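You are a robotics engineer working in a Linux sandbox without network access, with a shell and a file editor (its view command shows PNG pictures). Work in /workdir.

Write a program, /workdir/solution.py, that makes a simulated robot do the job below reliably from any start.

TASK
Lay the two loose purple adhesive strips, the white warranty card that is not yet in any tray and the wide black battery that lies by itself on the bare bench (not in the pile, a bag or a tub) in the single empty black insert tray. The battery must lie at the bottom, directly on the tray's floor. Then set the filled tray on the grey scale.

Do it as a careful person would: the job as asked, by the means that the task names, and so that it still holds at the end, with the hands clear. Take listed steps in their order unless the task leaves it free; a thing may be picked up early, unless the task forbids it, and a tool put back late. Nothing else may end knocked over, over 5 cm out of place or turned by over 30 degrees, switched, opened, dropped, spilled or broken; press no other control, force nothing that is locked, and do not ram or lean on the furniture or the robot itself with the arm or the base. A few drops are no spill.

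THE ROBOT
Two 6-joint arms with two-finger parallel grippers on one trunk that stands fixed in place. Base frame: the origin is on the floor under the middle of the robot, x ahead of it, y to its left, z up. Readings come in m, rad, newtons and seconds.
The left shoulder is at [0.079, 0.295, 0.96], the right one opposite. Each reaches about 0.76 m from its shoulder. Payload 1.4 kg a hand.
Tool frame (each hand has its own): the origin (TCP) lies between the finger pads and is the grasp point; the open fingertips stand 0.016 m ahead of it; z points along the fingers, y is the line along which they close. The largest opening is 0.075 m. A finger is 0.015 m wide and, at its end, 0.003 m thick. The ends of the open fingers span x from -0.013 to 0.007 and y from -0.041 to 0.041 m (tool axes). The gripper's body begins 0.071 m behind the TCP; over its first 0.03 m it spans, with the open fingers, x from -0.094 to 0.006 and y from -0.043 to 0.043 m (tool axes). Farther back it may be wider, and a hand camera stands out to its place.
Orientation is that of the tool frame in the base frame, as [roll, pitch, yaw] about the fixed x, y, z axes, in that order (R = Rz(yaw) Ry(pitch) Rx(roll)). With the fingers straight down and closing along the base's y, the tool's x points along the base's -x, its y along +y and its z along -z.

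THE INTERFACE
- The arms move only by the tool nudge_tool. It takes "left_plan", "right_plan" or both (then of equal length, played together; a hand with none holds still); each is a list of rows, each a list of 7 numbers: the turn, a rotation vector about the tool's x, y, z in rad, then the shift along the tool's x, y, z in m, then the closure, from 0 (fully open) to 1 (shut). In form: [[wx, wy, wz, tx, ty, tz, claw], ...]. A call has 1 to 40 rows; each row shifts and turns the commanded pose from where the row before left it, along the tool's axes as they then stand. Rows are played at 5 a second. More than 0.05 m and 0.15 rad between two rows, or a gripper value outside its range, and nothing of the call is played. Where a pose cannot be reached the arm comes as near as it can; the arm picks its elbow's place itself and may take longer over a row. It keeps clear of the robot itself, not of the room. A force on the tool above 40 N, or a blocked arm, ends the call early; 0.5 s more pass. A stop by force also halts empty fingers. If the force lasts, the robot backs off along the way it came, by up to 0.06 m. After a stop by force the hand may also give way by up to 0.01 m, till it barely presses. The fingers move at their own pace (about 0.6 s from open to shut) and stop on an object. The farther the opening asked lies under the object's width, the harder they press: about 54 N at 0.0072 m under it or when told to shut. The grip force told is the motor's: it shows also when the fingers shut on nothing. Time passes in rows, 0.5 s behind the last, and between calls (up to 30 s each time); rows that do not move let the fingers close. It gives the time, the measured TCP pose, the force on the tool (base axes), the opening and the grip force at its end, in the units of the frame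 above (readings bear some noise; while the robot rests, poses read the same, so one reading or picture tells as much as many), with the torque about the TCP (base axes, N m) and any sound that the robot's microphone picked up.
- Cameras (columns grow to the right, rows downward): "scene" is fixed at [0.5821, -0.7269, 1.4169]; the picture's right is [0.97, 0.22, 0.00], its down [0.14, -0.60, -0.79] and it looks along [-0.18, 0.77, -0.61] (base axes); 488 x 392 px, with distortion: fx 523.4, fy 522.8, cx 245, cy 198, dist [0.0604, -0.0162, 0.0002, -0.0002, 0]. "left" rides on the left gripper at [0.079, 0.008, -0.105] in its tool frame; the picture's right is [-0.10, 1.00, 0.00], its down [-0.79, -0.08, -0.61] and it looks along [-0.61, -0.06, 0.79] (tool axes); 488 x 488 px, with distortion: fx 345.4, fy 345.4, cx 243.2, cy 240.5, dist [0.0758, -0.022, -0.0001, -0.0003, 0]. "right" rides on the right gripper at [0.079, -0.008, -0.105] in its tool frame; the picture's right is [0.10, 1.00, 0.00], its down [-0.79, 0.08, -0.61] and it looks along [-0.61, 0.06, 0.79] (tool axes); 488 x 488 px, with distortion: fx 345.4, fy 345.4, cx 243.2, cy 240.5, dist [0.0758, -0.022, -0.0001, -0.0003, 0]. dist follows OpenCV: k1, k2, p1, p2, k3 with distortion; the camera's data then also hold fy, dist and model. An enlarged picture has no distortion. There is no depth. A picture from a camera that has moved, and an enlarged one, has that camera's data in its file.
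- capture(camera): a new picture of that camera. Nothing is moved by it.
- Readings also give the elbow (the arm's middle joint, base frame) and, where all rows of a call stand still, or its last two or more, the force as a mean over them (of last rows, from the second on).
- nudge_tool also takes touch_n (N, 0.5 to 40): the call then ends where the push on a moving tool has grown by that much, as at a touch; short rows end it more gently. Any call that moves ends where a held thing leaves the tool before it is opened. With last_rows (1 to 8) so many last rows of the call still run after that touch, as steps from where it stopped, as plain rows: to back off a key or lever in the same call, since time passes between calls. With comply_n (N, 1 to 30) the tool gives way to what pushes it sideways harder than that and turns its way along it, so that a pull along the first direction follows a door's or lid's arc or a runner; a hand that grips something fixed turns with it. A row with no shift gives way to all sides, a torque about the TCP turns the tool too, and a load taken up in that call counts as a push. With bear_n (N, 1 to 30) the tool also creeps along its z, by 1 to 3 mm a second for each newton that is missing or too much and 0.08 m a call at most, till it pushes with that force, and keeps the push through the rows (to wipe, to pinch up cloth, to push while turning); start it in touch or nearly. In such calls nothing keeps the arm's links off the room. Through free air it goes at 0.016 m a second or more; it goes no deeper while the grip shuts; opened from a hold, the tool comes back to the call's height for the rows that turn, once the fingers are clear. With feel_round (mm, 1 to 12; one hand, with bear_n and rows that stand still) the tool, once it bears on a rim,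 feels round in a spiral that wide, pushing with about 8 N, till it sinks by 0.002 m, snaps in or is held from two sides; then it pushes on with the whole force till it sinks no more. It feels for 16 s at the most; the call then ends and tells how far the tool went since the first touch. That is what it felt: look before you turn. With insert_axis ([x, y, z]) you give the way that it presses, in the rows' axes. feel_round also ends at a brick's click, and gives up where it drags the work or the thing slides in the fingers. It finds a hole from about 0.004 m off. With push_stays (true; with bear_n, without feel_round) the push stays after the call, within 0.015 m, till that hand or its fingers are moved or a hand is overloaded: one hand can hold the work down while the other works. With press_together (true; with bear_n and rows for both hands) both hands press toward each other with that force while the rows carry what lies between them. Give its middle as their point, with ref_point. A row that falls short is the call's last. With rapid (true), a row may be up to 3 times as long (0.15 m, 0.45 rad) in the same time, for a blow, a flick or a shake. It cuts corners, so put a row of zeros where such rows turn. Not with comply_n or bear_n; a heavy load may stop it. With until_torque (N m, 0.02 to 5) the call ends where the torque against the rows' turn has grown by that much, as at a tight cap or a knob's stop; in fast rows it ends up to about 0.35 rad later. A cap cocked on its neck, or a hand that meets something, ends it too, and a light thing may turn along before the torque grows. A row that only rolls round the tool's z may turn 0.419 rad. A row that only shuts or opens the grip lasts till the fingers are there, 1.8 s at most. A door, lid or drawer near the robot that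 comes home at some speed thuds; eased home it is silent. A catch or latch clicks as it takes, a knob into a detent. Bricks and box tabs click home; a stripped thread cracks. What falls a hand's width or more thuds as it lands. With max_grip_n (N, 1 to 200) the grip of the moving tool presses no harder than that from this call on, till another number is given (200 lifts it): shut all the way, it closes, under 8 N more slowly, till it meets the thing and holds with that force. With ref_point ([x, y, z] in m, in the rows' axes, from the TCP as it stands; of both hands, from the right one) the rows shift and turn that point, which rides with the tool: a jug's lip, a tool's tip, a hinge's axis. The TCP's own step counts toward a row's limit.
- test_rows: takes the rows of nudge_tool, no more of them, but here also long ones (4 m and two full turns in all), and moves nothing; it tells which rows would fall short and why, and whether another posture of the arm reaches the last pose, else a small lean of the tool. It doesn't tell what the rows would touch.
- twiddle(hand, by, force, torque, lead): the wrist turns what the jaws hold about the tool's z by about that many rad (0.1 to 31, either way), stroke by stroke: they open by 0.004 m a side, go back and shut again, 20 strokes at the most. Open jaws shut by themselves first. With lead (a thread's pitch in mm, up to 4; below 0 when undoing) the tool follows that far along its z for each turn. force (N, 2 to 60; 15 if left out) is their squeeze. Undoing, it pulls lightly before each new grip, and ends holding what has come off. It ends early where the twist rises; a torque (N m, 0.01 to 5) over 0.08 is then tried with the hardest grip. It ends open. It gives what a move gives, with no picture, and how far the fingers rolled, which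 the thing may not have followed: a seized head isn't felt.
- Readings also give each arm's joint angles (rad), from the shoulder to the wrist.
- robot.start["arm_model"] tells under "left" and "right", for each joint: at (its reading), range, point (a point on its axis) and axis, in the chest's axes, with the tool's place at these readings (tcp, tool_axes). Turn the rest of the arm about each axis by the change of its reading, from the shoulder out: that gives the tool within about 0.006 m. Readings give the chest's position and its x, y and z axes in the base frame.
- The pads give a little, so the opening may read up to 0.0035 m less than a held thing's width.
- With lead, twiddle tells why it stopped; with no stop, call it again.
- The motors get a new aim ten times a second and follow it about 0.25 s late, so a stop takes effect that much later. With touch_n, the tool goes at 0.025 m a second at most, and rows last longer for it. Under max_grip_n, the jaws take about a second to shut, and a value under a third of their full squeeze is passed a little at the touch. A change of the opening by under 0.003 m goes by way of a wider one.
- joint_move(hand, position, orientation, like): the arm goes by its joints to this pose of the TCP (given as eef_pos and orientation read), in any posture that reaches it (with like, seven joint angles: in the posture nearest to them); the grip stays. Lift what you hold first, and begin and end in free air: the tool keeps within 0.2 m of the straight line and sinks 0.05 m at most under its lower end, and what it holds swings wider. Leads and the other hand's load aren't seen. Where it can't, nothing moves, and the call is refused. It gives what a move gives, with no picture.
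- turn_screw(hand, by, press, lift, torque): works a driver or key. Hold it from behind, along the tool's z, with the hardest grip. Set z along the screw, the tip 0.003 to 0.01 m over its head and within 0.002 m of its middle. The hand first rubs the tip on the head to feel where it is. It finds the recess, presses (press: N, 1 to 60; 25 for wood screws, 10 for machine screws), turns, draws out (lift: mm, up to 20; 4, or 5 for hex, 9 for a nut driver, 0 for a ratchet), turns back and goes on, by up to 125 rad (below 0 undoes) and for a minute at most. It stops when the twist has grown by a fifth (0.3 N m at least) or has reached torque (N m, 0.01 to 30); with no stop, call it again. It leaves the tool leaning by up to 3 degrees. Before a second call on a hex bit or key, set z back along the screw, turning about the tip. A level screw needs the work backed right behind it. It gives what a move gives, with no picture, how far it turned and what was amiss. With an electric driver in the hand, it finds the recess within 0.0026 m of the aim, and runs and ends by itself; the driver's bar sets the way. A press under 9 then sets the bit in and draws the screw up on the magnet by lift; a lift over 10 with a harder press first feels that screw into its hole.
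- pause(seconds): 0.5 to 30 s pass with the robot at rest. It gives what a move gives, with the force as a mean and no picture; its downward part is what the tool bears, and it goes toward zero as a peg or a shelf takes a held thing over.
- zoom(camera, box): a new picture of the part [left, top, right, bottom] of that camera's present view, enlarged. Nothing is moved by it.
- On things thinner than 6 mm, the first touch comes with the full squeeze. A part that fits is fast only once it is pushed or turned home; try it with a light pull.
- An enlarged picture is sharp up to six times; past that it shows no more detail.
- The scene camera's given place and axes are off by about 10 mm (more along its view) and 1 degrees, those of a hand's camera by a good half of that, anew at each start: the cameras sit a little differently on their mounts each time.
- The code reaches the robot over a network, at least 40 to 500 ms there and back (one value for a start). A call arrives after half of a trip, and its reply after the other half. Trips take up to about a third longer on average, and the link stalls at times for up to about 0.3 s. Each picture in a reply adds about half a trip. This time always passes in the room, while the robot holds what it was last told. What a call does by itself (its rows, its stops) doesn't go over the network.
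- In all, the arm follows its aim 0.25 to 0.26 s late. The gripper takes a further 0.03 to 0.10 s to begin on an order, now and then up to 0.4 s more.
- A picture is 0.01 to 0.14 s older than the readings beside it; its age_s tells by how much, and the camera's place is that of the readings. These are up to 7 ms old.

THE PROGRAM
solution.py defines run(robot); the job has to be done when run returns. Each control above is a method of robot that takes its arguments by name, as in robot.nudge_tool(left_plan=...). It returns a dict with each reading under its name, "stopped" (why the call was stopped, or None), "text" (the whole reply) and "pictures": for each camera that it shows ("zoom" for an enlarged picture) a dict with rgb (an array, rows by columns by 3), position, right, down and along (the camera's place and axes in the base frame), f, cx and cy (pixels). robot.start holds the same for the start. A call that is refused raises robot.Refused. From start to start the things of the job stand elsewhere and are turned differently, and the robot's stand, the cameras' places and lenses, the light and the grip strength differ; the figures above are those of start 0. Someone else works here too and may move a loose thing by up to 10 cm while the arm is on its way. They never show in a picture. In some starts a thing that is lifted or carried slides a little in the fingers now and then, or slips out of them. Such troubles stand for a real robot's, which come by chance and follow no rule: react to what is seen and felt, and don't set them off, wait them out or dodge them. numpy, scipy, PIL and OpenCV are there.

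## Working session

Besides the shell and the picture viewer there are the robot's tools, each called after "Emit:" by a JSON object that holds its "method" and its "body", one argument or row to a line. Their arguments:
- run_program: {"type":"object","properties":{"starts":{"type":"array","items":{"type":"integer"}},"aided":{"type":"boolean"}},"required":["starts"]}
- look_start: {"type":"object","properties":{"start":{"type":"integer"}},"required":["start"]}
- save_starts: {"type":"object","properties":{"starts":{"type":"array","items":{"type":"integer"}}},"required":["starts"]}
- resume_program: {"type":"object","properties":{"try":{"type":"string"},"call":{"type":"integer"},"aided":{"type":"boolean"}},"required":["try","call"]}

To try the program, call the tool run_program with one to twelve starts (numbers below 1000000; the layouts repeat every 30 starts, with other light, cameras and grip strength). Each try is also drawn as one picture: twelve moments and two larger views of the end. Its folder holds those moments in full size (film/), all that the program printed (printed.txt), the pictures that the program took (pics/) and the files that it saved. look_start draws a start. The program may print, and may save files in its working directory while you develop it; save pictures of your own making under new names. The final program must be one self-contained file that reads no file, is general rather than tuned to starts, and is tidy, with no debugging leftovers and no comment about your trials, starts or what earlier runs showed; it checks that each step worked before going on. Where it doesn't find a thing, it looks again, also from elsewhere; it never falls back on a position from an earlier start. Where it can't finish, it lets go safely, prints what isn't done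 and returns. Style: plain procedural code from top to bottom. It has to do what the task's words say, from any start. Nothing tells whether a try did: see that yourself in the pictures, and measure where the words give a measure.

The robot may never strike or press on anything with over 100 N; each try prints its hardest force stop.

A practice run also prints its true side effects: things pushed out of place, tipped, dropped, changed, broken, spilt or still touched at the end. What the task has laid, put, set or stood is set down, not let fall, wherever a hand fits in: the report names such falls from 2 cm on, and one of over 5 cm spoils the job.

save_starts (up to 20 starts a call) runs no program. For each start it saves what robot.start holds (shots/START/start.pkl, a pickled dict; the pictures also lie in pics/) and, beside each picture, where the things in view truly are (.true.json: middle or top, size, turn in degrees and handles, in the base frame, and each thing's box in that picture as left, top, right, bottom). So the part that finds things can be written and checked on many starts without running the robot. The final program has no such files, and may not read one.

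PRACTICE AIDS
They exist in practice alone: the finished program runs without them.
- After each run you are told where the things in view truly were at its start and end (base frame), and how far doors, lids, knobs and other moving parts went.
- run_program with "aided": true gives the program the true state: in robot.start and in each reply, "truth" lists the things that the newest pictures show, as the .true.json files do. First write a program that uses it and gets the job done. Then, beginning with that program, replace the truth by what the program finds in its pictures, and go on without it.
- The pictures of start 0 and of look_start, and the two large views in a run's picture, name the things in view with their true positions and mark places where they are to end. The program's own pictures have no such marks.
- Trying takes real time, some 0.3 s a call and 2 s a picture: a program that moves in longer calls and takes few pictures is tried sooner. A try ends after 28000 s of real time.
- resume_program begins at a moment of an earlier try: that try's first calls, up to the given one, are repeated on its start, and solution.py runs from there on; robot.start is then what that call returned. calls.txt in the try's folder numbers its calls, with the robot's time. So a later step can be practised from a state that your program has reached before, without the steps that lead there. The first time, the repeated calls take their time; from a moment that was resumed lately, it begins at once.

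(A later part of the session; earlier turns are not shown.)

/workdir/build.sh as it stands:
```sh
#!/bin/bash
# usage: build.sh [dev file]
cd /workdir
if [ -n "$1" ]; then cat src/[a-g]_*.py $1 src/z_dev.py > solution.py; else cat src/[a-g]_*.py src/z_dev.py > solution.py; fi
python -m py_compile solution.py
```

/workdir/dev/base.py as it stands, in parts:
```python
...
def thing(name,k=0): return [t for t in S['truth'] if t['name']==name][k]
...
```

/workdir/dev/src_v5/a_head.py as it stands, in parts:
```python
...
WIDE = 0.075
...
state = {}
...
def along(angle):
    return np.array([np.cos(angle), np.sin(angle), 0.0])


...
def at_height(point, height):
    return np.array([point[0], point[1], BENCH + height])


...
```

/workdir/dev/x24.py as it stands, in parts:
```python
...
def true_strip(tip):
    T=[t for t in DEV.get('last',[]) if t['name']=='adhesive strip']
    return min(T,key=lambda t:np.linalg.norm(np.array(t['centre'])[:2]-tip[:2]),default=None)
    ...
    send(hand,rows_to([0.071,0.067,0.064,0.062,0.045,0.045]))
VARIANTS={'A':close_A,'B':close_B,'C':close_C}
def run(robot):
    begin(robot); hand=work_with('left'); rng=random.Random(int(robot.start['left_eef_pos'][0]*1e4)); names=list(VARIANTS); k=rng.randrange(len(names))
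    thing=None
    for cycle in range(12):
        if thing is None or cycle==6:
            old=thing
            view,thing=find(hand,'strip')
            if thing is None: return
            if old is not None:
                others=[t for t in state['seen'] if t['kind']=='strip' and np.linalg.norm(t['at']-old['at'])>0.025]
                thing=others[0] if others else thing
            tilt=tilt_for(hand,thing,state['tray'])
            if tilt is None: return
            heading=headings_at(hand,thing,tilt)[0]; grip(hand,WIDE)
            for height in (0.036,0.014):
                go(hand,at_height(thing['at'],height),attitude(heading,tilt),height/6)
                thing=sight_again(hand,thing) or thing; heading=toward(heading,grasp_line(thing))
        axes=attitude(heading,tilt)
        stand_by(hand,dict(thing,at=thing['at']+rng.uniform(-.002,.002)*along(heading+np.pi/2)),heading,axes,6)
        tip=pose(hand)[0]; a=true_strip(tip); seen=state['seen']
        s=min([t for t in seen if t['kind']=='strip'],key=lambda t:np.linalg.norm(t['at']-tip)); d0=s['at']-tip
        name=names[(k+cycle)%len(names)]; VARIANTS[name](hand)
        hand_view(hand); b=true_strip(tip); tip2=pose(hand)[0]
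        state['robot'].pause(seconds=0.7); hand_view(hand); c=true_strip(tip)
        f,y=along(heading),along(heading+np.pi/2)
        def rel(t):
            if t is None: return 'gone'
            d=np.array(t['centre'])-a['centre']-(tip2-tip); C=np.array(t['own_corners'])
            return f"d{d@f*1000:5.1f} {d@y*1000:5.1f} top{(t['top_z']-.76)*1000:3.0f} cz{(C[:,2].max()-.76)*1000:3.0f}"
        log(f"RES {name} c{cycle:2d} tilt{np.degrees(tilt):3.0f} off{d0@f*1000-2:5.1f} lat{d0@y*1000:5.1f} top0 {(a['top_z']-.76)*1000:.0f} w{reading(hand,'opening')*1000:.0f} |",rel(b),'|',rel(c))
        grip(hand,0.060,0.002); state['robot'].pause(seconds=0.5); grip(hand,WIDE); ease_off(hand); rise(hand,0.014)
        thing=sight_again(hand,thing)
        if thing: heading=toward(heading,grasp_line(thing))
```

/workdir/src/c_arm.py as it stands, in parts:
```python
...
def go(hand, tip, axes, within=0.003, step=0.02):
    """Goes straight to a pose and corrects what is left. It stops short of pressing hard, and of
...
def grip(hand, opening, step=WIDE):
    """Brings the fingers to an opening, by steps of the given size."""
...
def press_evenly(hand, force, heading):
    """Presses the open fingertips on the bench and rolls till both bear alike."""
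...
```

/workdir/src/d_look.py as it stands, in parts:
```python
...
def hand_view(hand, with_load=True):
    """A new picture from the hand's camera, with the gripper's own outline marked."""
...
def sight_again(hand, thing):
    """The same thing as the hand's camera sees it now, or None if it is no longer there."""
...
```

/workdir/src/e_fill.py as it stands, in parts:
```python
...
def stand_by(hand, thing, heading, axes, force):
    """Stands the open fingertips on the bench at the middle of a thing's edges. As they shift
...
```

Emit:
{"method": "run_program", "body": {
  "starts": [72,57,61,66,50,67],
  "aided": true
}}

```text
start 72: the program ran to its end; ended at 488 s after 316 calls; force stops 0; side effects: none; picture: runs/060_start72/film.png
truly, at the start (base frame, m): wide battery middle [0.481, 0.014, 0.762], turned -45.0 degrees; insert top [0.359, 0.15, 0.762], turned -45.0 degrees; adhesive strip middle [0.534, 0.18, 0.76], its own corners [[0.503, 0.174, 0.76], [0.522, 0.151, 0.76], [0.565, 0.186, 0.76], [0.546, 0.21, 0.76]], 100% lying open; adhesive strip middle [0.569, 0.152, 0.76], its own corners [[0.54, 0.141, 0.76], [0.562, 0.121, 0.76], [0.599, 0.163, 0.76], [0.576, 0.183, 0.76]], 100% lying open; warranty card middle [0.488, 0.233, 0.76], its own corners [[0.44, 0.226, 0.76], [0.489, 0.185, 0.76], [0.536, 0.24, 0.76], [0.487, 0.281, 0.76]], 100% lying open; insert tray middle [0.361, 0.148, 0.767], turned -45.0 degrees; check scale middle [0.583, -0.173, 0.769], turned 76.0 degrees; phone battery middle [0.566, 0.44, 0.821], turned -173.0 degrees; phone battery middle [0.568, 0.441, 0.816], turned -170.0 degrees; phone battery middle [0.567, 0.436, 0.807], turned -165.0 degrees; phone battery middle [0.569, 0.44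, 0.812], turned -169.0 degrees; phone battery middle [0.571, 0.438, 0.803], turned -164.0 degrees; phone battery middle [0.571, 0.434, 0.794], turned -156.0 degrees; phone battery middle [0.571, 0.438, 0.798], turned -163.0 degrees; phone battery middle [0.571, 0.432, 0.789], turned -157.0 degrees; phone battery middle [0.571, 0.43, 0.785], turned -157.0 degrees
truly, at the end (base frame, m): wide battery middle [0.481, 0.014, 0.762], turned -45.0 degrees; insert top [0.359, 0.15, 0.762], turned -45.0 degrees; adhesive strip middle [0.497, 0.395, 0.76], its own corners [[0.473, 0.415, 0.76], [0.467, 0.386, 0.76], [0.522, 0.374, 0.76], [0.528, 0.403, 0.76]], 100% lying open; adhesive strip middle [0.566, 0.153, 0.761], its own corners [[0.537, 0.139, 0.76], [0.561, 0.122, 0.76], [0.594, 0.167, 0.76], [0.57, 0.184, 0.76]], 100% lying open; warranty card middle [0.486, 0.236, 0.76], its own corners [[0.438, 0.234, 0.76], [0.483, 0.188, 0.76], [0.534, 0.238, 0.76], [0.49, 0.284, 0.76]], 100% lying open; insert tray middle [0.361, 0.148, 0.767], turned -45.0 degrees; check scale middle [0.583, -0.173, 0.769], turned 76.0 degrees; phone battery middle [0.645, 0.098, 0.765], turned 45.0 degrees; returns tub middle [0.661, 0.081, 0.785], turned -45.0 degrees; phone battery middle [0.677, 0.065, 0.765], turned 46.0 degrees; packed carton middle [0.798, 0.221, 0.791], turned -50.0 degrees; packed carton middle [0.796, 0.226, 0.811], turned -55.0 degrees; packed carton middle [0.799, 0.226, 0.77], turned -53.0 degrees; rejects tub middle [0.76, -0.018, 0.785], turned -45.0 degrees; phone battery middle [0.571, 0.428, 0.776], turned -151.0 degrees; phone battery middle [0.571, 0.428, 0.771], turned -150.0 degrees

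start 57: the program ran to its end; ended at 541 s after 367 calls; force stops 0; side effects: none; picture: runs/060_start57/film.png
truly, at the start (base frame, m): wide battery middle [0.552, -0.057, 0.762], turned -45.0 degrees; insert top [0.43, 0.079, 0.762], turned -45.0 degrees; adhesive strip middle [0.605, 0.11, 0.76], its own corners [[0.573, 0.104, 0.76], [0.592, 0.08, 0.76], [0.636, 0.116, 0.76], [0.617, 0.139, 0.76]], 100% lying open; adhesive strip middle [0.64, 0.081, 0.76], its own corners [[0.61, 0.07, 0.76], [0.633, 0.05, 0.76], [0.67, 0.093, 0.76], [0.647, 0.112, 0.76]], 100% lying open; warranty card middle [0.559, 0.163, 0.76], its own corners [[0.511, 0.156, 0.76], [0.56, 0.114, 0.76], [0.606, 0.17, 0.76], [0.557, 0.211, 0.76]], 100% lying open; insert tray middle [0.431, 0.078, 0.767], turned -45.0 degrees; check scale middle [0.719, -0.276, 0.769], turned -150.0 degrees; check scale tare button middle [0.643, -0.249, 0.779], slid to -0.0 (shut 0.0, open 0.002); phone battery middle [0.716, 0.027, 0.765], turned 45.0 degrees; returns tub middle [0.732, 0.011, 0.785], turned -45.0 degrees; phone battery middle [0.637, 0.37, 0.821], turned -173.0 degrees; phone battery middle [0.748, -0.006, 0.765], turned 46.0 degrees; phone battery middle [0.639, 0.37, 0.816], turned -170.0 degrees; phone battery middle [0.638, 0.366, 0.807], turned -165.0 degrees; phone battery middle [0.639, 0.369, 0.812], turned -169.0 degrees
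truly, at the end (base frame, m): wide battery middle [0.552, -0.057, 0.762], turned -45.0 degrees; insert top [0.43, 0.079, 0.762], turned -45.0 degrees; adhesive strip middle [0.616, 0.127, 0.761], its own corners [[0.584, 0.121, 0.76], [0.603, 0.098, 0.76], [0.647, 0.133, 0.76], [0.628, 0.157, 0.76]], 100% lying open; adhesive strip middle [0.648, 0.084, 0.766], its own corners [[0.62, 0.078, 0.76], [0.641, 0.057, 0.76], [0.677, 0.092, 0.76], [0.656, 0.113, 0.76]], 100% lying open; warranty card middle [0.559, 0.163, 0.76], its own corners [[0.511, 0.156, 0.76], [0.56, 0.114, 0.76], [0.606, 0.17, 0.76], [0.557, 0.211, 0.76]], 100% lying open; insert tray middle [0.431, 0.078, 0.767], turned -45.0 degrees; check scale middle [0.719, -0.276, 0.769], turned -150.0 degrees; phone battery middle [0.716, 0.027, 0.765], turned 45.0 degrees; returns tub middle [0.732, 0.011, 0.785], turned -45.0 degrees; phone battery middle [0.748, -0.006, 0.765], turned 46.0 degrees; phone battery middle [0.642, 0.357, 0.776], turned -151.0 degrees; phone battery middle [0.641, 0.358, 0.771], turned -150.0 degrees; phone battery middle [0.642, 0.359, 0.785], turned -157.0 degrees; phone battery middle [0.642, 0.359, 0.78], turned -154.0 degrees; phone battery middle [0.642, 0.361, 0.789], turned -157.0 degrees; phone battery middle [0.641, 0.363, 0.794], turned -156.0 degrees
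truly, parts that move: check scale tare button slides from 0 (shut) to 2 (open) mm: -0 at the start, -0 to -0 on the way, -0 at the end

start 61: the program ran to its end; ended at 434 s after 283 calls; force stops 0; side effects: none; picture: runs/060_start61/film.png
truly, at the start (base frame, m): wide battery middle [0.481, -0.056, 0.762], turned -45.0 degrees; insert top [0.359, 0.079, 0.762], turned -45.0 degrees; adhesive strip middle [0.534, 0.11, 0.76], its own corners [[0.503, 0.104, 0.76], [0.522, 0.081, 0.76], [0.565, 0.116, 0.76], [0.546, 0.139, 0.76]], 100% lying open; adhesive strip middle [0.569, 0.082, 0.76], its own corners [[0.54, 0.07, 0.76], [0.562, 0.051, 0.76], [0.599, 0.093, 0.76], [0.576, 0.113, 0.76]], 100% lying open; warranty card middle [0.488, 0.163, 0.76], its own corners [[0.44, 0.156, 0.76], [0.489, 0.115, 0.76], [0.535, 0.17, 0.76], [0.486, 0.211, 0.76]], 100% lying open; insert tray middle [0.361, 0.078, 0.767], turned -45.0 degrees; check scale middle [0.552, -0.223, 0.769], turned 38.0 degrees; short battery middle [0.564, 0.416, 0.794], turned -67.0 degrees; short battery middle [0.566, 0.415, 0.789], turned -67.0 degrees; short battery middle [0.572, 0.417, 0.776], turned -61.0 degrees; short battery middle [0.561, 0.423, 0.767], turned -57.0 degrees; short battery middle [0.571, 0.417, 0.771], turned -60.0 degrees; short battery middle [0.559, 0.424, 0.762], turned -56.0 degrees; phone battery middle [0.645, 0.027, 0.765], turned 45.0 degrees; check scale tare button middle [0.631, -0.241, 0.779], slid to -0.0 (shut 0.0, open 0.002); returns tub middle [0.661, 0.011, 0.785], turned -45.0 degrees
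truly, at the end (base frame, m): wide battery middle [0.481, -0.056, 0.762], turned -45.0 degrees; adhesive strip middle [0.539, 0.106, 0.762], its own corners [[0.509, 0.098, 0.76], [0.529, 0.076, 0.76], [0.569, 0.115, 0.76], [0.548, 0.136, 0.76]], 100% lying open; adhesive strip middle [0.584, 0.093, 0.761], its own corners [[0.557, 0.077, 0.76], [0.582, 0.061, 0.76], [0.611, 0.109, 0.76], [0.585, 0.125, 0.76]], 100% lying open; warranty card middle [0.488, 0.163, 0.76], its own corners [[0.44, 0.156, 0.76], [0.489, 0.115, 0.76], [0.535, 0.17, 0.76], [0.486, 0.211, 0.76]], 100% lying open; insert tray middle [0.361, 0.078, 0.767], turned -45.0 degrees; check scale middle [0.552, -0.223, 0.769], turned 38.0 degrees; phone battery middle [0.645, 0.027, 0.765], turned 45.0 degrees; returns tub middle [0.661, 0.011, 0.785], turned -45.0 degrees; phone battery middle [0.677, -0.005, 0.765], turned 46.0 degrees; packed carton middle [0.798, 0.151, 0.791], turned -50.0 degrees; packed carton middle [0.799, 0.156, 0.77], turned -53.0 degrees; rejects tub middle [0.76, -0.088, 0.785], turned -45.0 degrees; check scale tare button middle [0.631, -0.241, 0.779], slid to -0.0 (shut 0.0, open 0.002); black blister tray middle [0.712, 0.451, 0.953], turned -74.0 degrees; black blister tray middle [0.716, 0.454, 0.962], turned -74.0 degrees; black blister tray middle [0.717, 0.453, 0.971], turned -74.0 degrees
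truly, parts that move: check scale tare button slides from 0 (shut) to 2 (open) mm: -0 at the start, -0 to -0 on the way, -0 at the end

start 66: the program ran to its end; ended at 662 s after 347 calls; force stops 0; side effects: none; picture: runs/060_start66/film.png
truly, at the start (base frame, m): wide battery middle [0.445, -0.021, 0.762], turned -45.0 degrees; insert top [0.324, 0.115, 0.762], turned -45.0 degrees; adhesive strip middle [0.498, 0.145, 0.76], its own corners [[0.467, 0.139, 0.76], [0.486, 0.116, 0.76], [0.53, 0.151, 0.76], [0.511, 0.174, 0.76]], 100% lying open; adhesive strip middle [0.534, 0.117, 0.76], its own corners [[0.504, 0.106, 0.76], [0.527, 0.086, 0.76], [0.564, 0.128, 0.76], [0.541, 0.148, 0.76]], 100% lying open; warranty card middle [0.452, 0.198, 0.76], its own corners [[0.405, 0.191, 0.76], [0.454, 0.15, 0.76], [0.5, 0.205, 0.76], [0.451, 0.246, 0.76]], 100% lying open; insert tray middle [0.325, 0.113, 0.767], turned -45.0 degrees; check scale middle [0.542, -0.191, 0.769], turned 23.0 degrees; phone battery middle [0.531, 0.405, 0.821], turned -173.0 degrees; phone battery middle [0.533, 0.406, 0.816], turned -170.0 degrees; phone battery middle [0.532, 0.401, 0.807], turned -165.0 degrees; phone battery middle [0.533, 0.405, 0.812], turned -169.0 degrees; phone battery middle [0.536, 0.403, 0.803], turned -164.0 degrees; phone battery middle [0.535, 0.398, 0.794], turned -156.0 degrees; phone battery middle [0.536, 0.403, 0.798], turned -163.0 degrees; phone battery middle [0.536, 0.397, 0.789], turned -157.0 degrees; phone battery middle [0.536, 0.395, 0.785], turned -157.0 degrees
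truly, at the end (base frame, m): wide battery middle [0.445, -0.021, 0.762], turned -45.0 degrees; insert top [0.324, 0.115, 0.762], turned -45.0 degrees; adhesive strip middle [0.489, 0.148, 0.761], its own corners [[0.457, 0.144, 0.76], [0.475, 0.12, 0.76], [0.52, 0.152, 0.76], [0.503, 0.176, 0.76]], 100% lying open; adhesive strip middle [0.534, 0.115, 0.761], its own corners [[0.504, 0.104, 0.76], [0.526, 0.084, 0.76], [0.564, 0.125, 0.76], [0.542, 0.145, 0.76]], 100% lying open; insert tray middle [0.325, 0.113, 0.767], turned -45.0 degrees; check scale middle [0.542, -0.191, 0.769], turned 23.0 degrees; phone battery middle [0.61, 0.062, 0.765], turned 45.0 degrees; returns tub middle [0.626, 0.046, 0.785], turned -45.0 degrees; phone battery middle [0.642, 0.03, 0.765], turned 46.0 degrees; packed carton middle [0.763, 0.186, 0.791], turned -50.0 degrees; packed carton middle [0.761, 0.191, 0.811], turned -55.0 degrees; packed carton middle [0.764, 0.191, 0.77], turned -53.0 degrees; rejects tub middle [0.725, -0.053, 0.785], turned -45.0 degrees; phone battery middle [0.535, 0.393, 0.776], turned -151.0 degrees; phone battery middle [0.535, 0.393, 0.771], turned -150.0 degrees; phone battery middle [0.536, 0.395, 0.785], turned -157.0 degrees

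start 50: the program ran to its end; ended at 555 s after 320 calls; force stops 0; side effects: none; picture: runs/060_start50/film.png
truly, at the start (base frame, m): wide battery middle [0.481, -0.057, 0.762], turned -45.0 degrees; insert top [0.359, 0.079, 0.762], turned -45.0 degrees; adhesive strip middle [0.534, 0.11, 0.76], its own corners [[0.503, 0.104, 0.76], [0.522, 0.08, 0.76], [0.565, 0.116, 0.76], [0.546, 0.139, 0.76]], 100% lying open; adhesive strip middle [0.569, 0.081, 0.76], its own corners [[0.54, 0.07, 0.76], [0.562, 0.05, 0.76], [0.599, 0.093, 0.76], [0.576, 0.112, 0.76]], 100% lying open; warranty card middle [0.488, 0.163, 0.76], its own corners [[0.44, 0.156, 0.76], [0.489, 0.114, 0.76], [0.536, 0.17, 0.76], [0.487, 0.211, 0.76]], 100% lying open; insert tray middle [0.361, 0.078, 0.767], turned -45.0 degrees; check scale middle [0.61, -0.258, 0.769], turned -162.0 degrees; check scale tare button middle [0.542, -0.214, 0.779], slid to -0.0 (shut 0.0, open 0.002); phone battery middle [0.566, 0.37, 0.821], turned -173.0 degrees; phone battery middle [0.568, 0.37, 0.816], turned -170.0 degrees; phone battery middle [0.567, 0.366, 0.807], turned -165.0 degrees; phone battery middle [0.569, 0.369, 0.812], turned -169.0 degrees; phone battery middle [0.571, 0.367, 0.803], turned -164.0 degrees; phone battery middle [0.571, 0.363, 0.794], turned -156.0 degrees; phone battery middle [0.571, 0.367, 0.798], turned -163.0 degrees; phone battery middle [0.571, 0.361, 0.789], turned -157.0 degrees
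truly, at the end (base frame, m): wide battery middle [0.481, -0.057, 0.762], turned -45.0 degrees; insert top [0.359, 0.079, 0.762], turned -45.0 degrees; adhesive strip middle [0.54, 0.123, 0.761], its own corners [[0.509, 0.122, 0.76], [0.523, 0.096, 0.76], [0.572, 0.124, 0.76], [0.557, 0.15, 0.76]], 100% lying open; adhesive strip middle [0.569, 0.099, 0.76], its own corners [[0.539, 0.088, 0.76], [0.562, 0.068, 0.76], [0.599, 0.11, 0.76], [0.577, 0.13, 0.76]], 100% lying open; warranty card middle [0.488, 0.163, 0.76], its own corners [[0.44, 0.156, 0.76], [0.489, 0.114, 0.76], [0.536, 0.17, 0.76], [0.487, 0.211, 0.76]], 100% lying open; insert tray middle [0.361, 0.078, 0.767], turned -45.0 degrees; check scale middle [0.61, -0.258, 0.769], turned -162.0 degrees; phone battery middle [0.645, 0.027, 0.765], turned 45.0 degrees; returns tub middle [0.661, 0.011, 0.785], turned -45.0 degrees; phone battery middle [0.677, -0.006, 0.765], turned 46.0 degrees; phone battery middle [0.571, 0.357, 0.776], turned -151.0 degrees; phone battery middle [0.571, 0.358, 0.771], turned -150.0 degrees; phone battery middle [0.571, 0.359, 0.785], turned -157.0 degrees; phone battery middle [0.571, 0.359, 0.78], turned -154.0 degrees; phone battery middle [0.571, 0.361, 0.789], turned -157.0 degrees; phone battery middle [0.571, 0.363, 0.794], turned -156.0 degrees
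truly, parts that move: check scale tare button slides from 0 (shut) to 2 (open) mm: -0 at the start, -0 to -0 on the way, -0 at the end

start 67: the program ran to its end; ended at 489 s after 299 calls; force stops 0; side effects: none; picture: runs/060_start67/film.png
truly, at the start (base frame, m): wide battery middle [0.445, -0.021, 0.762], turned -45.0 degrees; insert top [0.324, 0.115, 0.762], turned -45.0 degrees; adhesive strip middle [0.499, 0.145, 0.76], its own corners [[0.467, 0.139, 0.76], [0.486, 0.116, 0.76], [0.53, 0.151, 0.76], [0.511, 0.174, 0.76]], 100% lying open; adhesive strip middle [0.534, 0.117, 0.76], its own corners [[0.504, 0.105, 0.76], [0.527, 0.086, 0.76], [0.564, 0.128, 0.76], [0.541, 0.148, 0.76]], 100% lying open; warranty card middle [0.453, 0.198, 0.76], its own corners [[0.405, 0.191, 0.76], [0.454, 0.15, 0.76], [0.5, 0.205, 0.76], [0.451, 0.246, 0.76]], 100% lying open; insert tray middle [0.325, 0.113, 0.767], turned -45.0 degrees; check scale middle [0.569, -0.184, 0.769], turned 101.0 degrees; check scale tare button middle [0.62, -0.121, 0.779], slid to -0.0 (shut 0.0, open 0.002); returns tub middle [0.626, 0.046, 0.785], turned -45.0 degrees; phone battery middle [0.61, 0.062, 0.765], turned 45.0 degrees; phone battery middle [0.642, 0.03, 0.765], turned 46.0 degrees; phone battery middle [0.531, 0.405, 0.821], turned -173.0 degrees; phone battery middle [0.533, 0.406, 0.816], turned -170.0 degrees; phone battery middle [0.532, 0.401, 0.807], turned -165.0 degrees; phone battery middle [0.533, 0.405, 0.812], turned -169.0 degrees; phone battery middle [0.536, 0.403, 0.803], turned -164.0 degrees
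truly, at the end (base frame, m): wide battery middle [0.445, -0.021, 0.762], turned -45.0 degrees; insert top [0.324, 0.115, 0.762], turned -45.0 degrees; adhesive strip middle [0.445, 0.145, 0.761], its own corners [[0.415, 0.156, 0.76], [0.419, 0.126, 0.76], [0.474, 0.134, 0.76], [0.47, 0.163, 0.76]], 100% lying open; adhesive strip middle [0.516, 0.125, 0.775], its own corners [[0.496, 0.114, 0.79], [0.496, 0.112, 0.76], [0.524, 0.147, 0.76], [0.525, 0.147, 0.79]], 20% lying open; warranty card middle [0.453, 0.198, 0.76], its own corners [[0.405, 0.191, 0.76], [0.454, 0.15, 0.76], [0.5, 0.205, 0.76], [0.451, 0.246, 0.76]], 100% lying open; insert tray middle [0.325, 0.113, 0.767], turned -45.0 degrees; check scale middle [0.569, -0.184, 0.769], turned 101.0 degrees; phone battery middle [0.61, 0.062, 0.765], turned 45.0 degrees; returns tub middle [0.626, 0.046, 0.785], turned -45.0 degrees; phone battery middle [0.642, 0.03, 0.765], turned 46.0 degrees; check scale tare button middle [0.62, -0.121, 0.779], slid to -0.0 (shut 0.0, open 0.002); rejects tub middle [0.725, -0.053, 0.785], turned -45.0 degrees; black blister tray middle [0.678, 0.485, 0.908], turned -74.0 degrees; black blister tray middle [0.68, 0.486, 0.926], turned -74.0 degrees; black blister tray middle [0.68, 0.487, 0.944], turned -74.0 degrees; black blister tray middle [0.677, 0.487, 0.953], turned -74.0 degrees
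truly, parts that move: check scale tare button slides from 0 (shut) to 2 (open) mm: -0 at the start, -0 to -0 on the way, -0 at the end
```

```bash
cd /workdir; grep -h "RES\|Error" runs/060_*/out.txt | sed 's/.*RES //' | sort -s -k1,1 | cut -c1-150
```

```text
A c 1 tilt 30 off  0.9 lat  1.6 top0 0 w44 | d -1.9  -0.9 top 17 cz  2 | d -1.9  -0.9 top 17 cz  2
A c 4 tilt 30 off  0.7 lat  1.9 top0 0 w44 | d  0.0  -0.2 top 29 cz 29 | d  0.2   1.2 top 30 cz 30
A c 7 tilt 20 off -0.4 lat  0.7 top0 0 w44 | d -1.0  -1.5 top 18 cz  6 | d -1.6  -2.3 top 21 cz  7
A c10 tilt 20 off -0.3 lat -0.2 top0 2 w45 | d -1.8   1.1 top 20 cz  4 | d -1.8   1.1 top 20 cz  4
A c 0 tilt 42 off  1.3 lat -0.8 top0 0 w43 | d -3.4  -1.5 top 22 cz 13 | d -2.8  -2.3 top 23 cz 16
A c 3 tilt 34 off  0.1 lat  2.9 top0 0 w43 | d -7.9  -2.5 top 18 cz  6 | d -8.5  -3.2 top 16 cz  6
A c 6 tilt 42 off -1.0 lat -0.5 top0 12 w45 | d -1.0  -0.2 top 17 cz  2 | d -1.0  -0.2 top 17 cz  2
A c 9 tilt 36 off -2.4 lat  1.8 top0 2 w45 | d  0.4  -0.1 top  2 cz  0 | d  0.4  -0.1 top  2 cz  0
A c 0 tilt 32 off  0.7 lat -1.0 top0 0 w43 | d -0.6   0.9 top 19 cz  3 | d  0.2   1.6 top 19 cz  3
A c 3 tilt 32 off  1.3 lat  3.0 top0 0 w43 | d -6.5  -3.1 top 18 cz  3 | d -7.0  -2.3 top 19 cz  5
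A c 6 tilt 22 off -0.1 lat -0.1 top0 0 w44 | d -0.9  -2.0 top 21 cz  7 | d -0.3  -1.2 top 21 cz  8
A c 9 tilt 22 off  0.0 lat  1.3 top0 3 w45 | d -1.7   0.1 top 19 cz  6 | d -1.0   0.8 top 18 cz  6
A c 2 tilt  8 off -0.4 lat  2.2 top0 1 w44 | d -5.2  -1.4 top 18 cz  3 | d -5.2  -1.4 top 16 cz  4
A c 5 tilt  8 off -1.1 lat  2.1 top0 2 w43 | d  0.0  -1.9 top 19 cz  3 | d -0.2  -0.5 top 16 cz  3
A c 8 tilt 18 off -1.4 lat -1.2 top0 0 w48 | d -0.4  -0.3 top 19 cz  4 | d -0.8   1.9 top 19 cz  5
A c11 tilt 18 off  0.8 lat -0.6 top0 0 w44 | d -2.4   0.5 top 21 cz  5 | d -1.6   1.1 top 21 cz  5
A c 1 tilt  8 off  1.5 lat -3.1 top0 0 w44 | d -8.4   2.4 top 24 cz 12 | d -8.4   2.4 top 25 cz 13
A c 4 tilt  8 off  0.0 lat -0.3 top0 0 w44 | d -2.6   0.9 top 23 cz 11 | d -2.6   0.9 top 23 cz 11
A c 7 tilt  8 off  1.0 lat -1.4 top0 0 w43 | d -2.4   1.4 top 16 cz  5 | d -2.4   1.4 top 17 cz  5
A c10 tilt  8 off -0.0 lat  5.0 top0 2 w44 | d -8.6  -4.4 top 19 cz  4 | d-12.7 -10.2 top  2 cz  0
A c 0 tilt 10 off  0.7 lat  4.0 top0 0 w46 | d-12.2  -8.8 top  0 cz  0 | d-12.2  -8.8 top  0 cz  0
A c 3 tilt 20 off  1.1 lat -1.4 top0 0 w44 | d -1.4   1.4 top 19 cz  4 | d -1.4   1.4 top 17 cz  4
A c 6 tilt  8 off -0.6 lat  0.3 top0 2 w46 | d  0.4   0.9 top  2 cz  0 | d  0.4   0.9 top  2 cz  0
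A c 9 tilt 18 off  0.9 lat  0.2 top0 2 w45 | d  0.3   0.3 top 18 cz  2 | d  0.3   0.3 top 17 cz  2
B c 2 tilt 30 off  0.2 lat -2.1 top0 0 w45 | d -2.3   2.5 top 17 cz  4 | d -3.8   2.6 top 17 cz  3
B c 5 tilt 30 off  0.5 lat  3.0 top0 0 w45 | d -7.1  -1.9 top 18 cz  5 | d -7.1  -1.9 top 18 cz  5
B c 8 tilt 20 off -1.6 lat  0.5 top0 0 w45 | d -0.6  -1.0 top 16 cz  1 | d -0.6  -1.0 top 17 cz  2
B c11 tilt 20 off -1.4 lat  2.3 top0 2 w53 | d -6.6  -2.5 top 13 cz  3 | d -6.6  -2.5 top 13 cz  3
B c 1 tilt 42 off  1.7 lat  1.1 top0 0 w44 | d -1.6  -2.6 top 22 cz 12 | d -1.0  -3.4 top 23 cz 13
B c 4 tilt 34 off  1.2 lat -1.5 top0 0 w45 | d  0.5   2.1 top 18 cz  4 | d  0.5   2.1 top 19 cz  4
B c 7 tilt 36 off  1.1 lat  0.9 top0 2 w54 | d -0.2   0.2 top  5 cz  5 | d -0.2   0.2 top  8 cz  1
B c10 tilt 36 off -0.8 lat  2.8 top0 2 w45 | d -0.7  -2.4 top 18 cz  3 | d -0.7  -2.4 top 18 cz  3
B c 1 tilt 32 off  0.1 lat  2.1 top0 0 w48 | d  9.0  -4.5 top 27 cz 19 | d  9.7  -5.2 top 29 cz 19
B c 4 tilt 32 off  1.3 lat  0.8 top0 0 w45 | d -1.6  -1.1 top 18 cz  3 | d -1.6  -1.1 top 18 cz  3
B c 7 tilt 22 off -1.4 lat  1.9 top0 0 w44 | d  3.2  -1.4 top 18 cz  5 | d  3.2  -1.4 top 18 cz  5
B c10 tilt 22 off  1.7 lat -2.0 top0 3 w45 | d  0.5   2.1 top 16 cz  1 | d  1.2   1.4 top 16 cz  1
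B c 0 tilt  8 off  0.3 lat  3.0 top0 0 w45 | d -9.2  -2.0 top 23 cz 10 | d -9.2  -2.0 top 23 cz 10
B c 3 tilt  8 off -1.8 lat -3.6 top0 1 w48 | d -1.1   1.4 top 22 cz  5 | d -1.1   1.4 top 20 cz  5
B c 6 tilt 18 off -0.8 lat -0.6 top0 0 w45 | d -3.6   2.5 top 27 cz 17 | d -3.6   2.5 top 27 cz 17
B c 9 tilt 18 off  0.3 lat  0.5 top0 0 w45 | d -0.2  -0.0 top 18 cz  4 | d -0.2  -0.0 top 18 cz  4
B c 2 tilt  8 off  1.4 lat  2.6 top0 0 w45 | d -5.4  -2.4 top 18 cz  3 | d -5.4  -2.4 top 18 cz  3
B c 5 tilt  8 off  1.0 lat  0.1 top0 0 w45 | d -1.2  -0.6 top 24 cz 10 | d -1.2  -0.6 top 24 cz 10
B c 8 tilt  8 off  0.7 lat -0.1 top0 2 w44 | d -2.0  -1.3 top 23 cz 11 | d -2.5  -2.2 top 24 cz 12
B c11 tilt  8 off  1.5 lat  1.3 top0 2 w43 | d -1.1  -1.2 top 20 cz  6 | d -1.1  -1.2 top 22 cz  6
B c 1 tilt 10 off  0.5 lat-16.1 top0 0 w46 | d  0.2   9.3 top  0 cz  0 | d  0.2   9.3 top  3 cz  1
B c 4 tilt 20 off  0.5 lat -1.3 top0 0 w47 | d  0.9   0.5 top 18 cz  6 | d  0.9   0.5 top 20 cz  5
B c 7 tilt 18 off -2.0 lat -1.9 top0 2 w48 | d -0.1   2.6 top 18 cz  2 | d -0.1   2.6 top 16 cz  3
B c10 tilt 18 off -0.1 lat -1.5 top0 2 w43 | d  0.3   1.0 top 18 cz  4 | d  0.3   1.0 top 19 cz  4
C c 0 tilt 30 off  0.3 lat -1.8 top0 0 w45 | d -1.5   1.5 top 19 cz  5 | d -1.5   1.5 top 19 cz  5
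C c 3 tilt 30 off  5.7 lat  3.1 top0 0 w45 | d -0.7  -0.4 top  0 cz  0 | d -0.7  -0.4 top  0 cz  0
C c 6 tilt 20 off -0.2 lat  0.2 top0 0 w44 | d  0.1  -0.2 top 15 cz  2 | d -0.6  -0.9 top 19 cz  3
C c 9 tilt 20 off -1.5 lat  0.3 top0 0 w44 | d -0.2   1.5 top 18 cz  3 | d -0.2   1.5 top 18 cz  3
C c 2 tilt 42 off  0.6 lat -0.1 top0 0 w46 | d  4.4   2.5 top 31 cz 31 | d  4.4   2.5 top 31 cz 31
C c 5 tilt 34 off -0.6 lat  1.8 top0 0 w45 | d  1.7  -1.1 top 18 cz  3 | d  1.7  -1.1 top 18 cz  4
C c 8 tilt 36 off  0.2 lat -1.8 top0 2 w43 | d -0.5   0.5 top 26 cz 17 | d -0.5   0.5 top 26 cz 18
C c11 tilt 36 off -0.8 lat  4.1 top0 2 w45 | d  2.8  -4.4 top 26 cz 12 | d  2.8  -4.4 top 26 cz 12
C c 2 tilt 32 off -0.1 lat -1.8 top0 0 w43 | d -1.8   1.1 top 18 cz  3 | d -1.0   1.6 top 16 cz  4
C c 5 tilt 32 off -1.0 lat  2.5 top0 0 w45 | d  2.7  -2.7 top 22 cz 11 | d  2.7  -2.7 top 21 cz 10
C c 8 tilt 22 off  1.3 lat -1.5 top0 0 w45 | d -4.0   2.2 top 40 cz 40 | d -4.0   2.2 top 40 cz 40
C c11 tilt 22 off -0.3 lat -0.8 top0 3 w46 | d -0.3   0.1 top 17 cz  6 | d -0.3   0.1 top 17 cz  6
C c 1 tilt  8 off  1.2 lat  0.2 top0 1 w43 | d -2.5   0.4 top 19 cz  7 | d -3.1   2.5 top 24 cz  8
C c 4 tilt  8 off  0.3 lat  1.1 top0 2 w44 | d -1.6  -0.4 top 21 cz 10 | d -2.4   0.2 top 23 cz 12
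C c 7 tilt 18 off -0.4 lat  1.4 top0 0 w43 | d -2.2  -2.3 top 19 cz  4 | d -2.0  -0.9 top 20 cz  4
C c10 tilt 18 off  1.7 lat  2.3 top0 0 w46 | d -1.8  -2.7 top 35 cz 35 | d -1.8  -2.7 top 35 cz 35
C c 0 tilt  8 off  1.7 lat  0.6 top0 0 w43 | d -0.7  -0.3 top 18 cz  3 | d -0.7  -0.3 top 18 cz  3
C c 3 tilt  8 off  1.1 lat -0.6 top0 0 w45 | d  0.3  -1.9 top 10 cz  1 | d  0.3  -1.9 top 10 cz  1
C c 6 tilt 20 off  1.2 lat -0.6 top0 0 w45 | d -0.8  -1.9 top 30 cz 30 | d -0.8  -1.9 top 30 cz 30
C c 9 tilt  8 off -0.7 lat -0.3 top0 2 w44 | d  1.1  -1.0 top 25 cz  9 | d  1.1  -1.0 top 25 cz  9
C c 2 tilt 10 off  1.5 lat  1.4 top0 0 w45 | d 42.8  34.7 top  0 cz  0 | d 42.8  34.7 top  0 cz  0
C c 5 tilt 20 off  1.8 lat  0.9 top0 0 w45 | d -0.8   0.8 top 20 cz  8 | d -0.8   0.8 top 20 cz  8
C c 8 tilt 18 off -0.9 lat -0.8 top0 2 w45 | d -0.3   0.2 top 18 cz  3 | d -0.3   0.2 top 18 cz  3
C c11 tilt 18 off -0.8 lat -1.7 top0 2 w43 | d -1.9   0.8 top 22 cz  6 | d -1.9   0.8 top 23 cz  8
```

```bash
cd /workdir && python - <<'E'
s=open('dev/x24.py').read()
s=s.replace("VARIANTS={'A':close_A,'B':close_B,'C':close_C}","VARIANTS={'D':lambda hand: grip(hand,0.045,0.0015)}")
s=s.replace("stand_by(hand,dict(thing,at=thing['at']+rng.uniform(-.002,.002)*along(heading+np.pi/2)),heading,axes,6)",
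"""go(hand,at_height(thing['at']+rng.choice([-.003,0,.003])*along(heading+np.pi/2)+rng.uniform(-.004,.004)*along(heading),0.003),axes,0.003,0.008)
        press_evenly(hand,6,heading); e=state[hand]['error']; sight_again(hand,thing); state[hand]['error']=e""")
s=s.replace("state['robot'].pause(seconds=0.7); hand_view(hand); c=true_strip(tip)","c=b")
s=s.replace(",rel(b),'|',rel(c))",",rel(b))")
s=s.replace("range(12)","range(16)").replace("cycle==6","cycle==8")
s=s.replace("grip(hand,0.060,0.002); state['robot'].pause(seconds=0.5); grip(hand,WIDE)","grip(hand,0.060,0.001); grip(hand,WIDE)")
open('dev/x25.py','w').write(s)
E
./build.sh dev/x25.py
```

```text
(no output)
```

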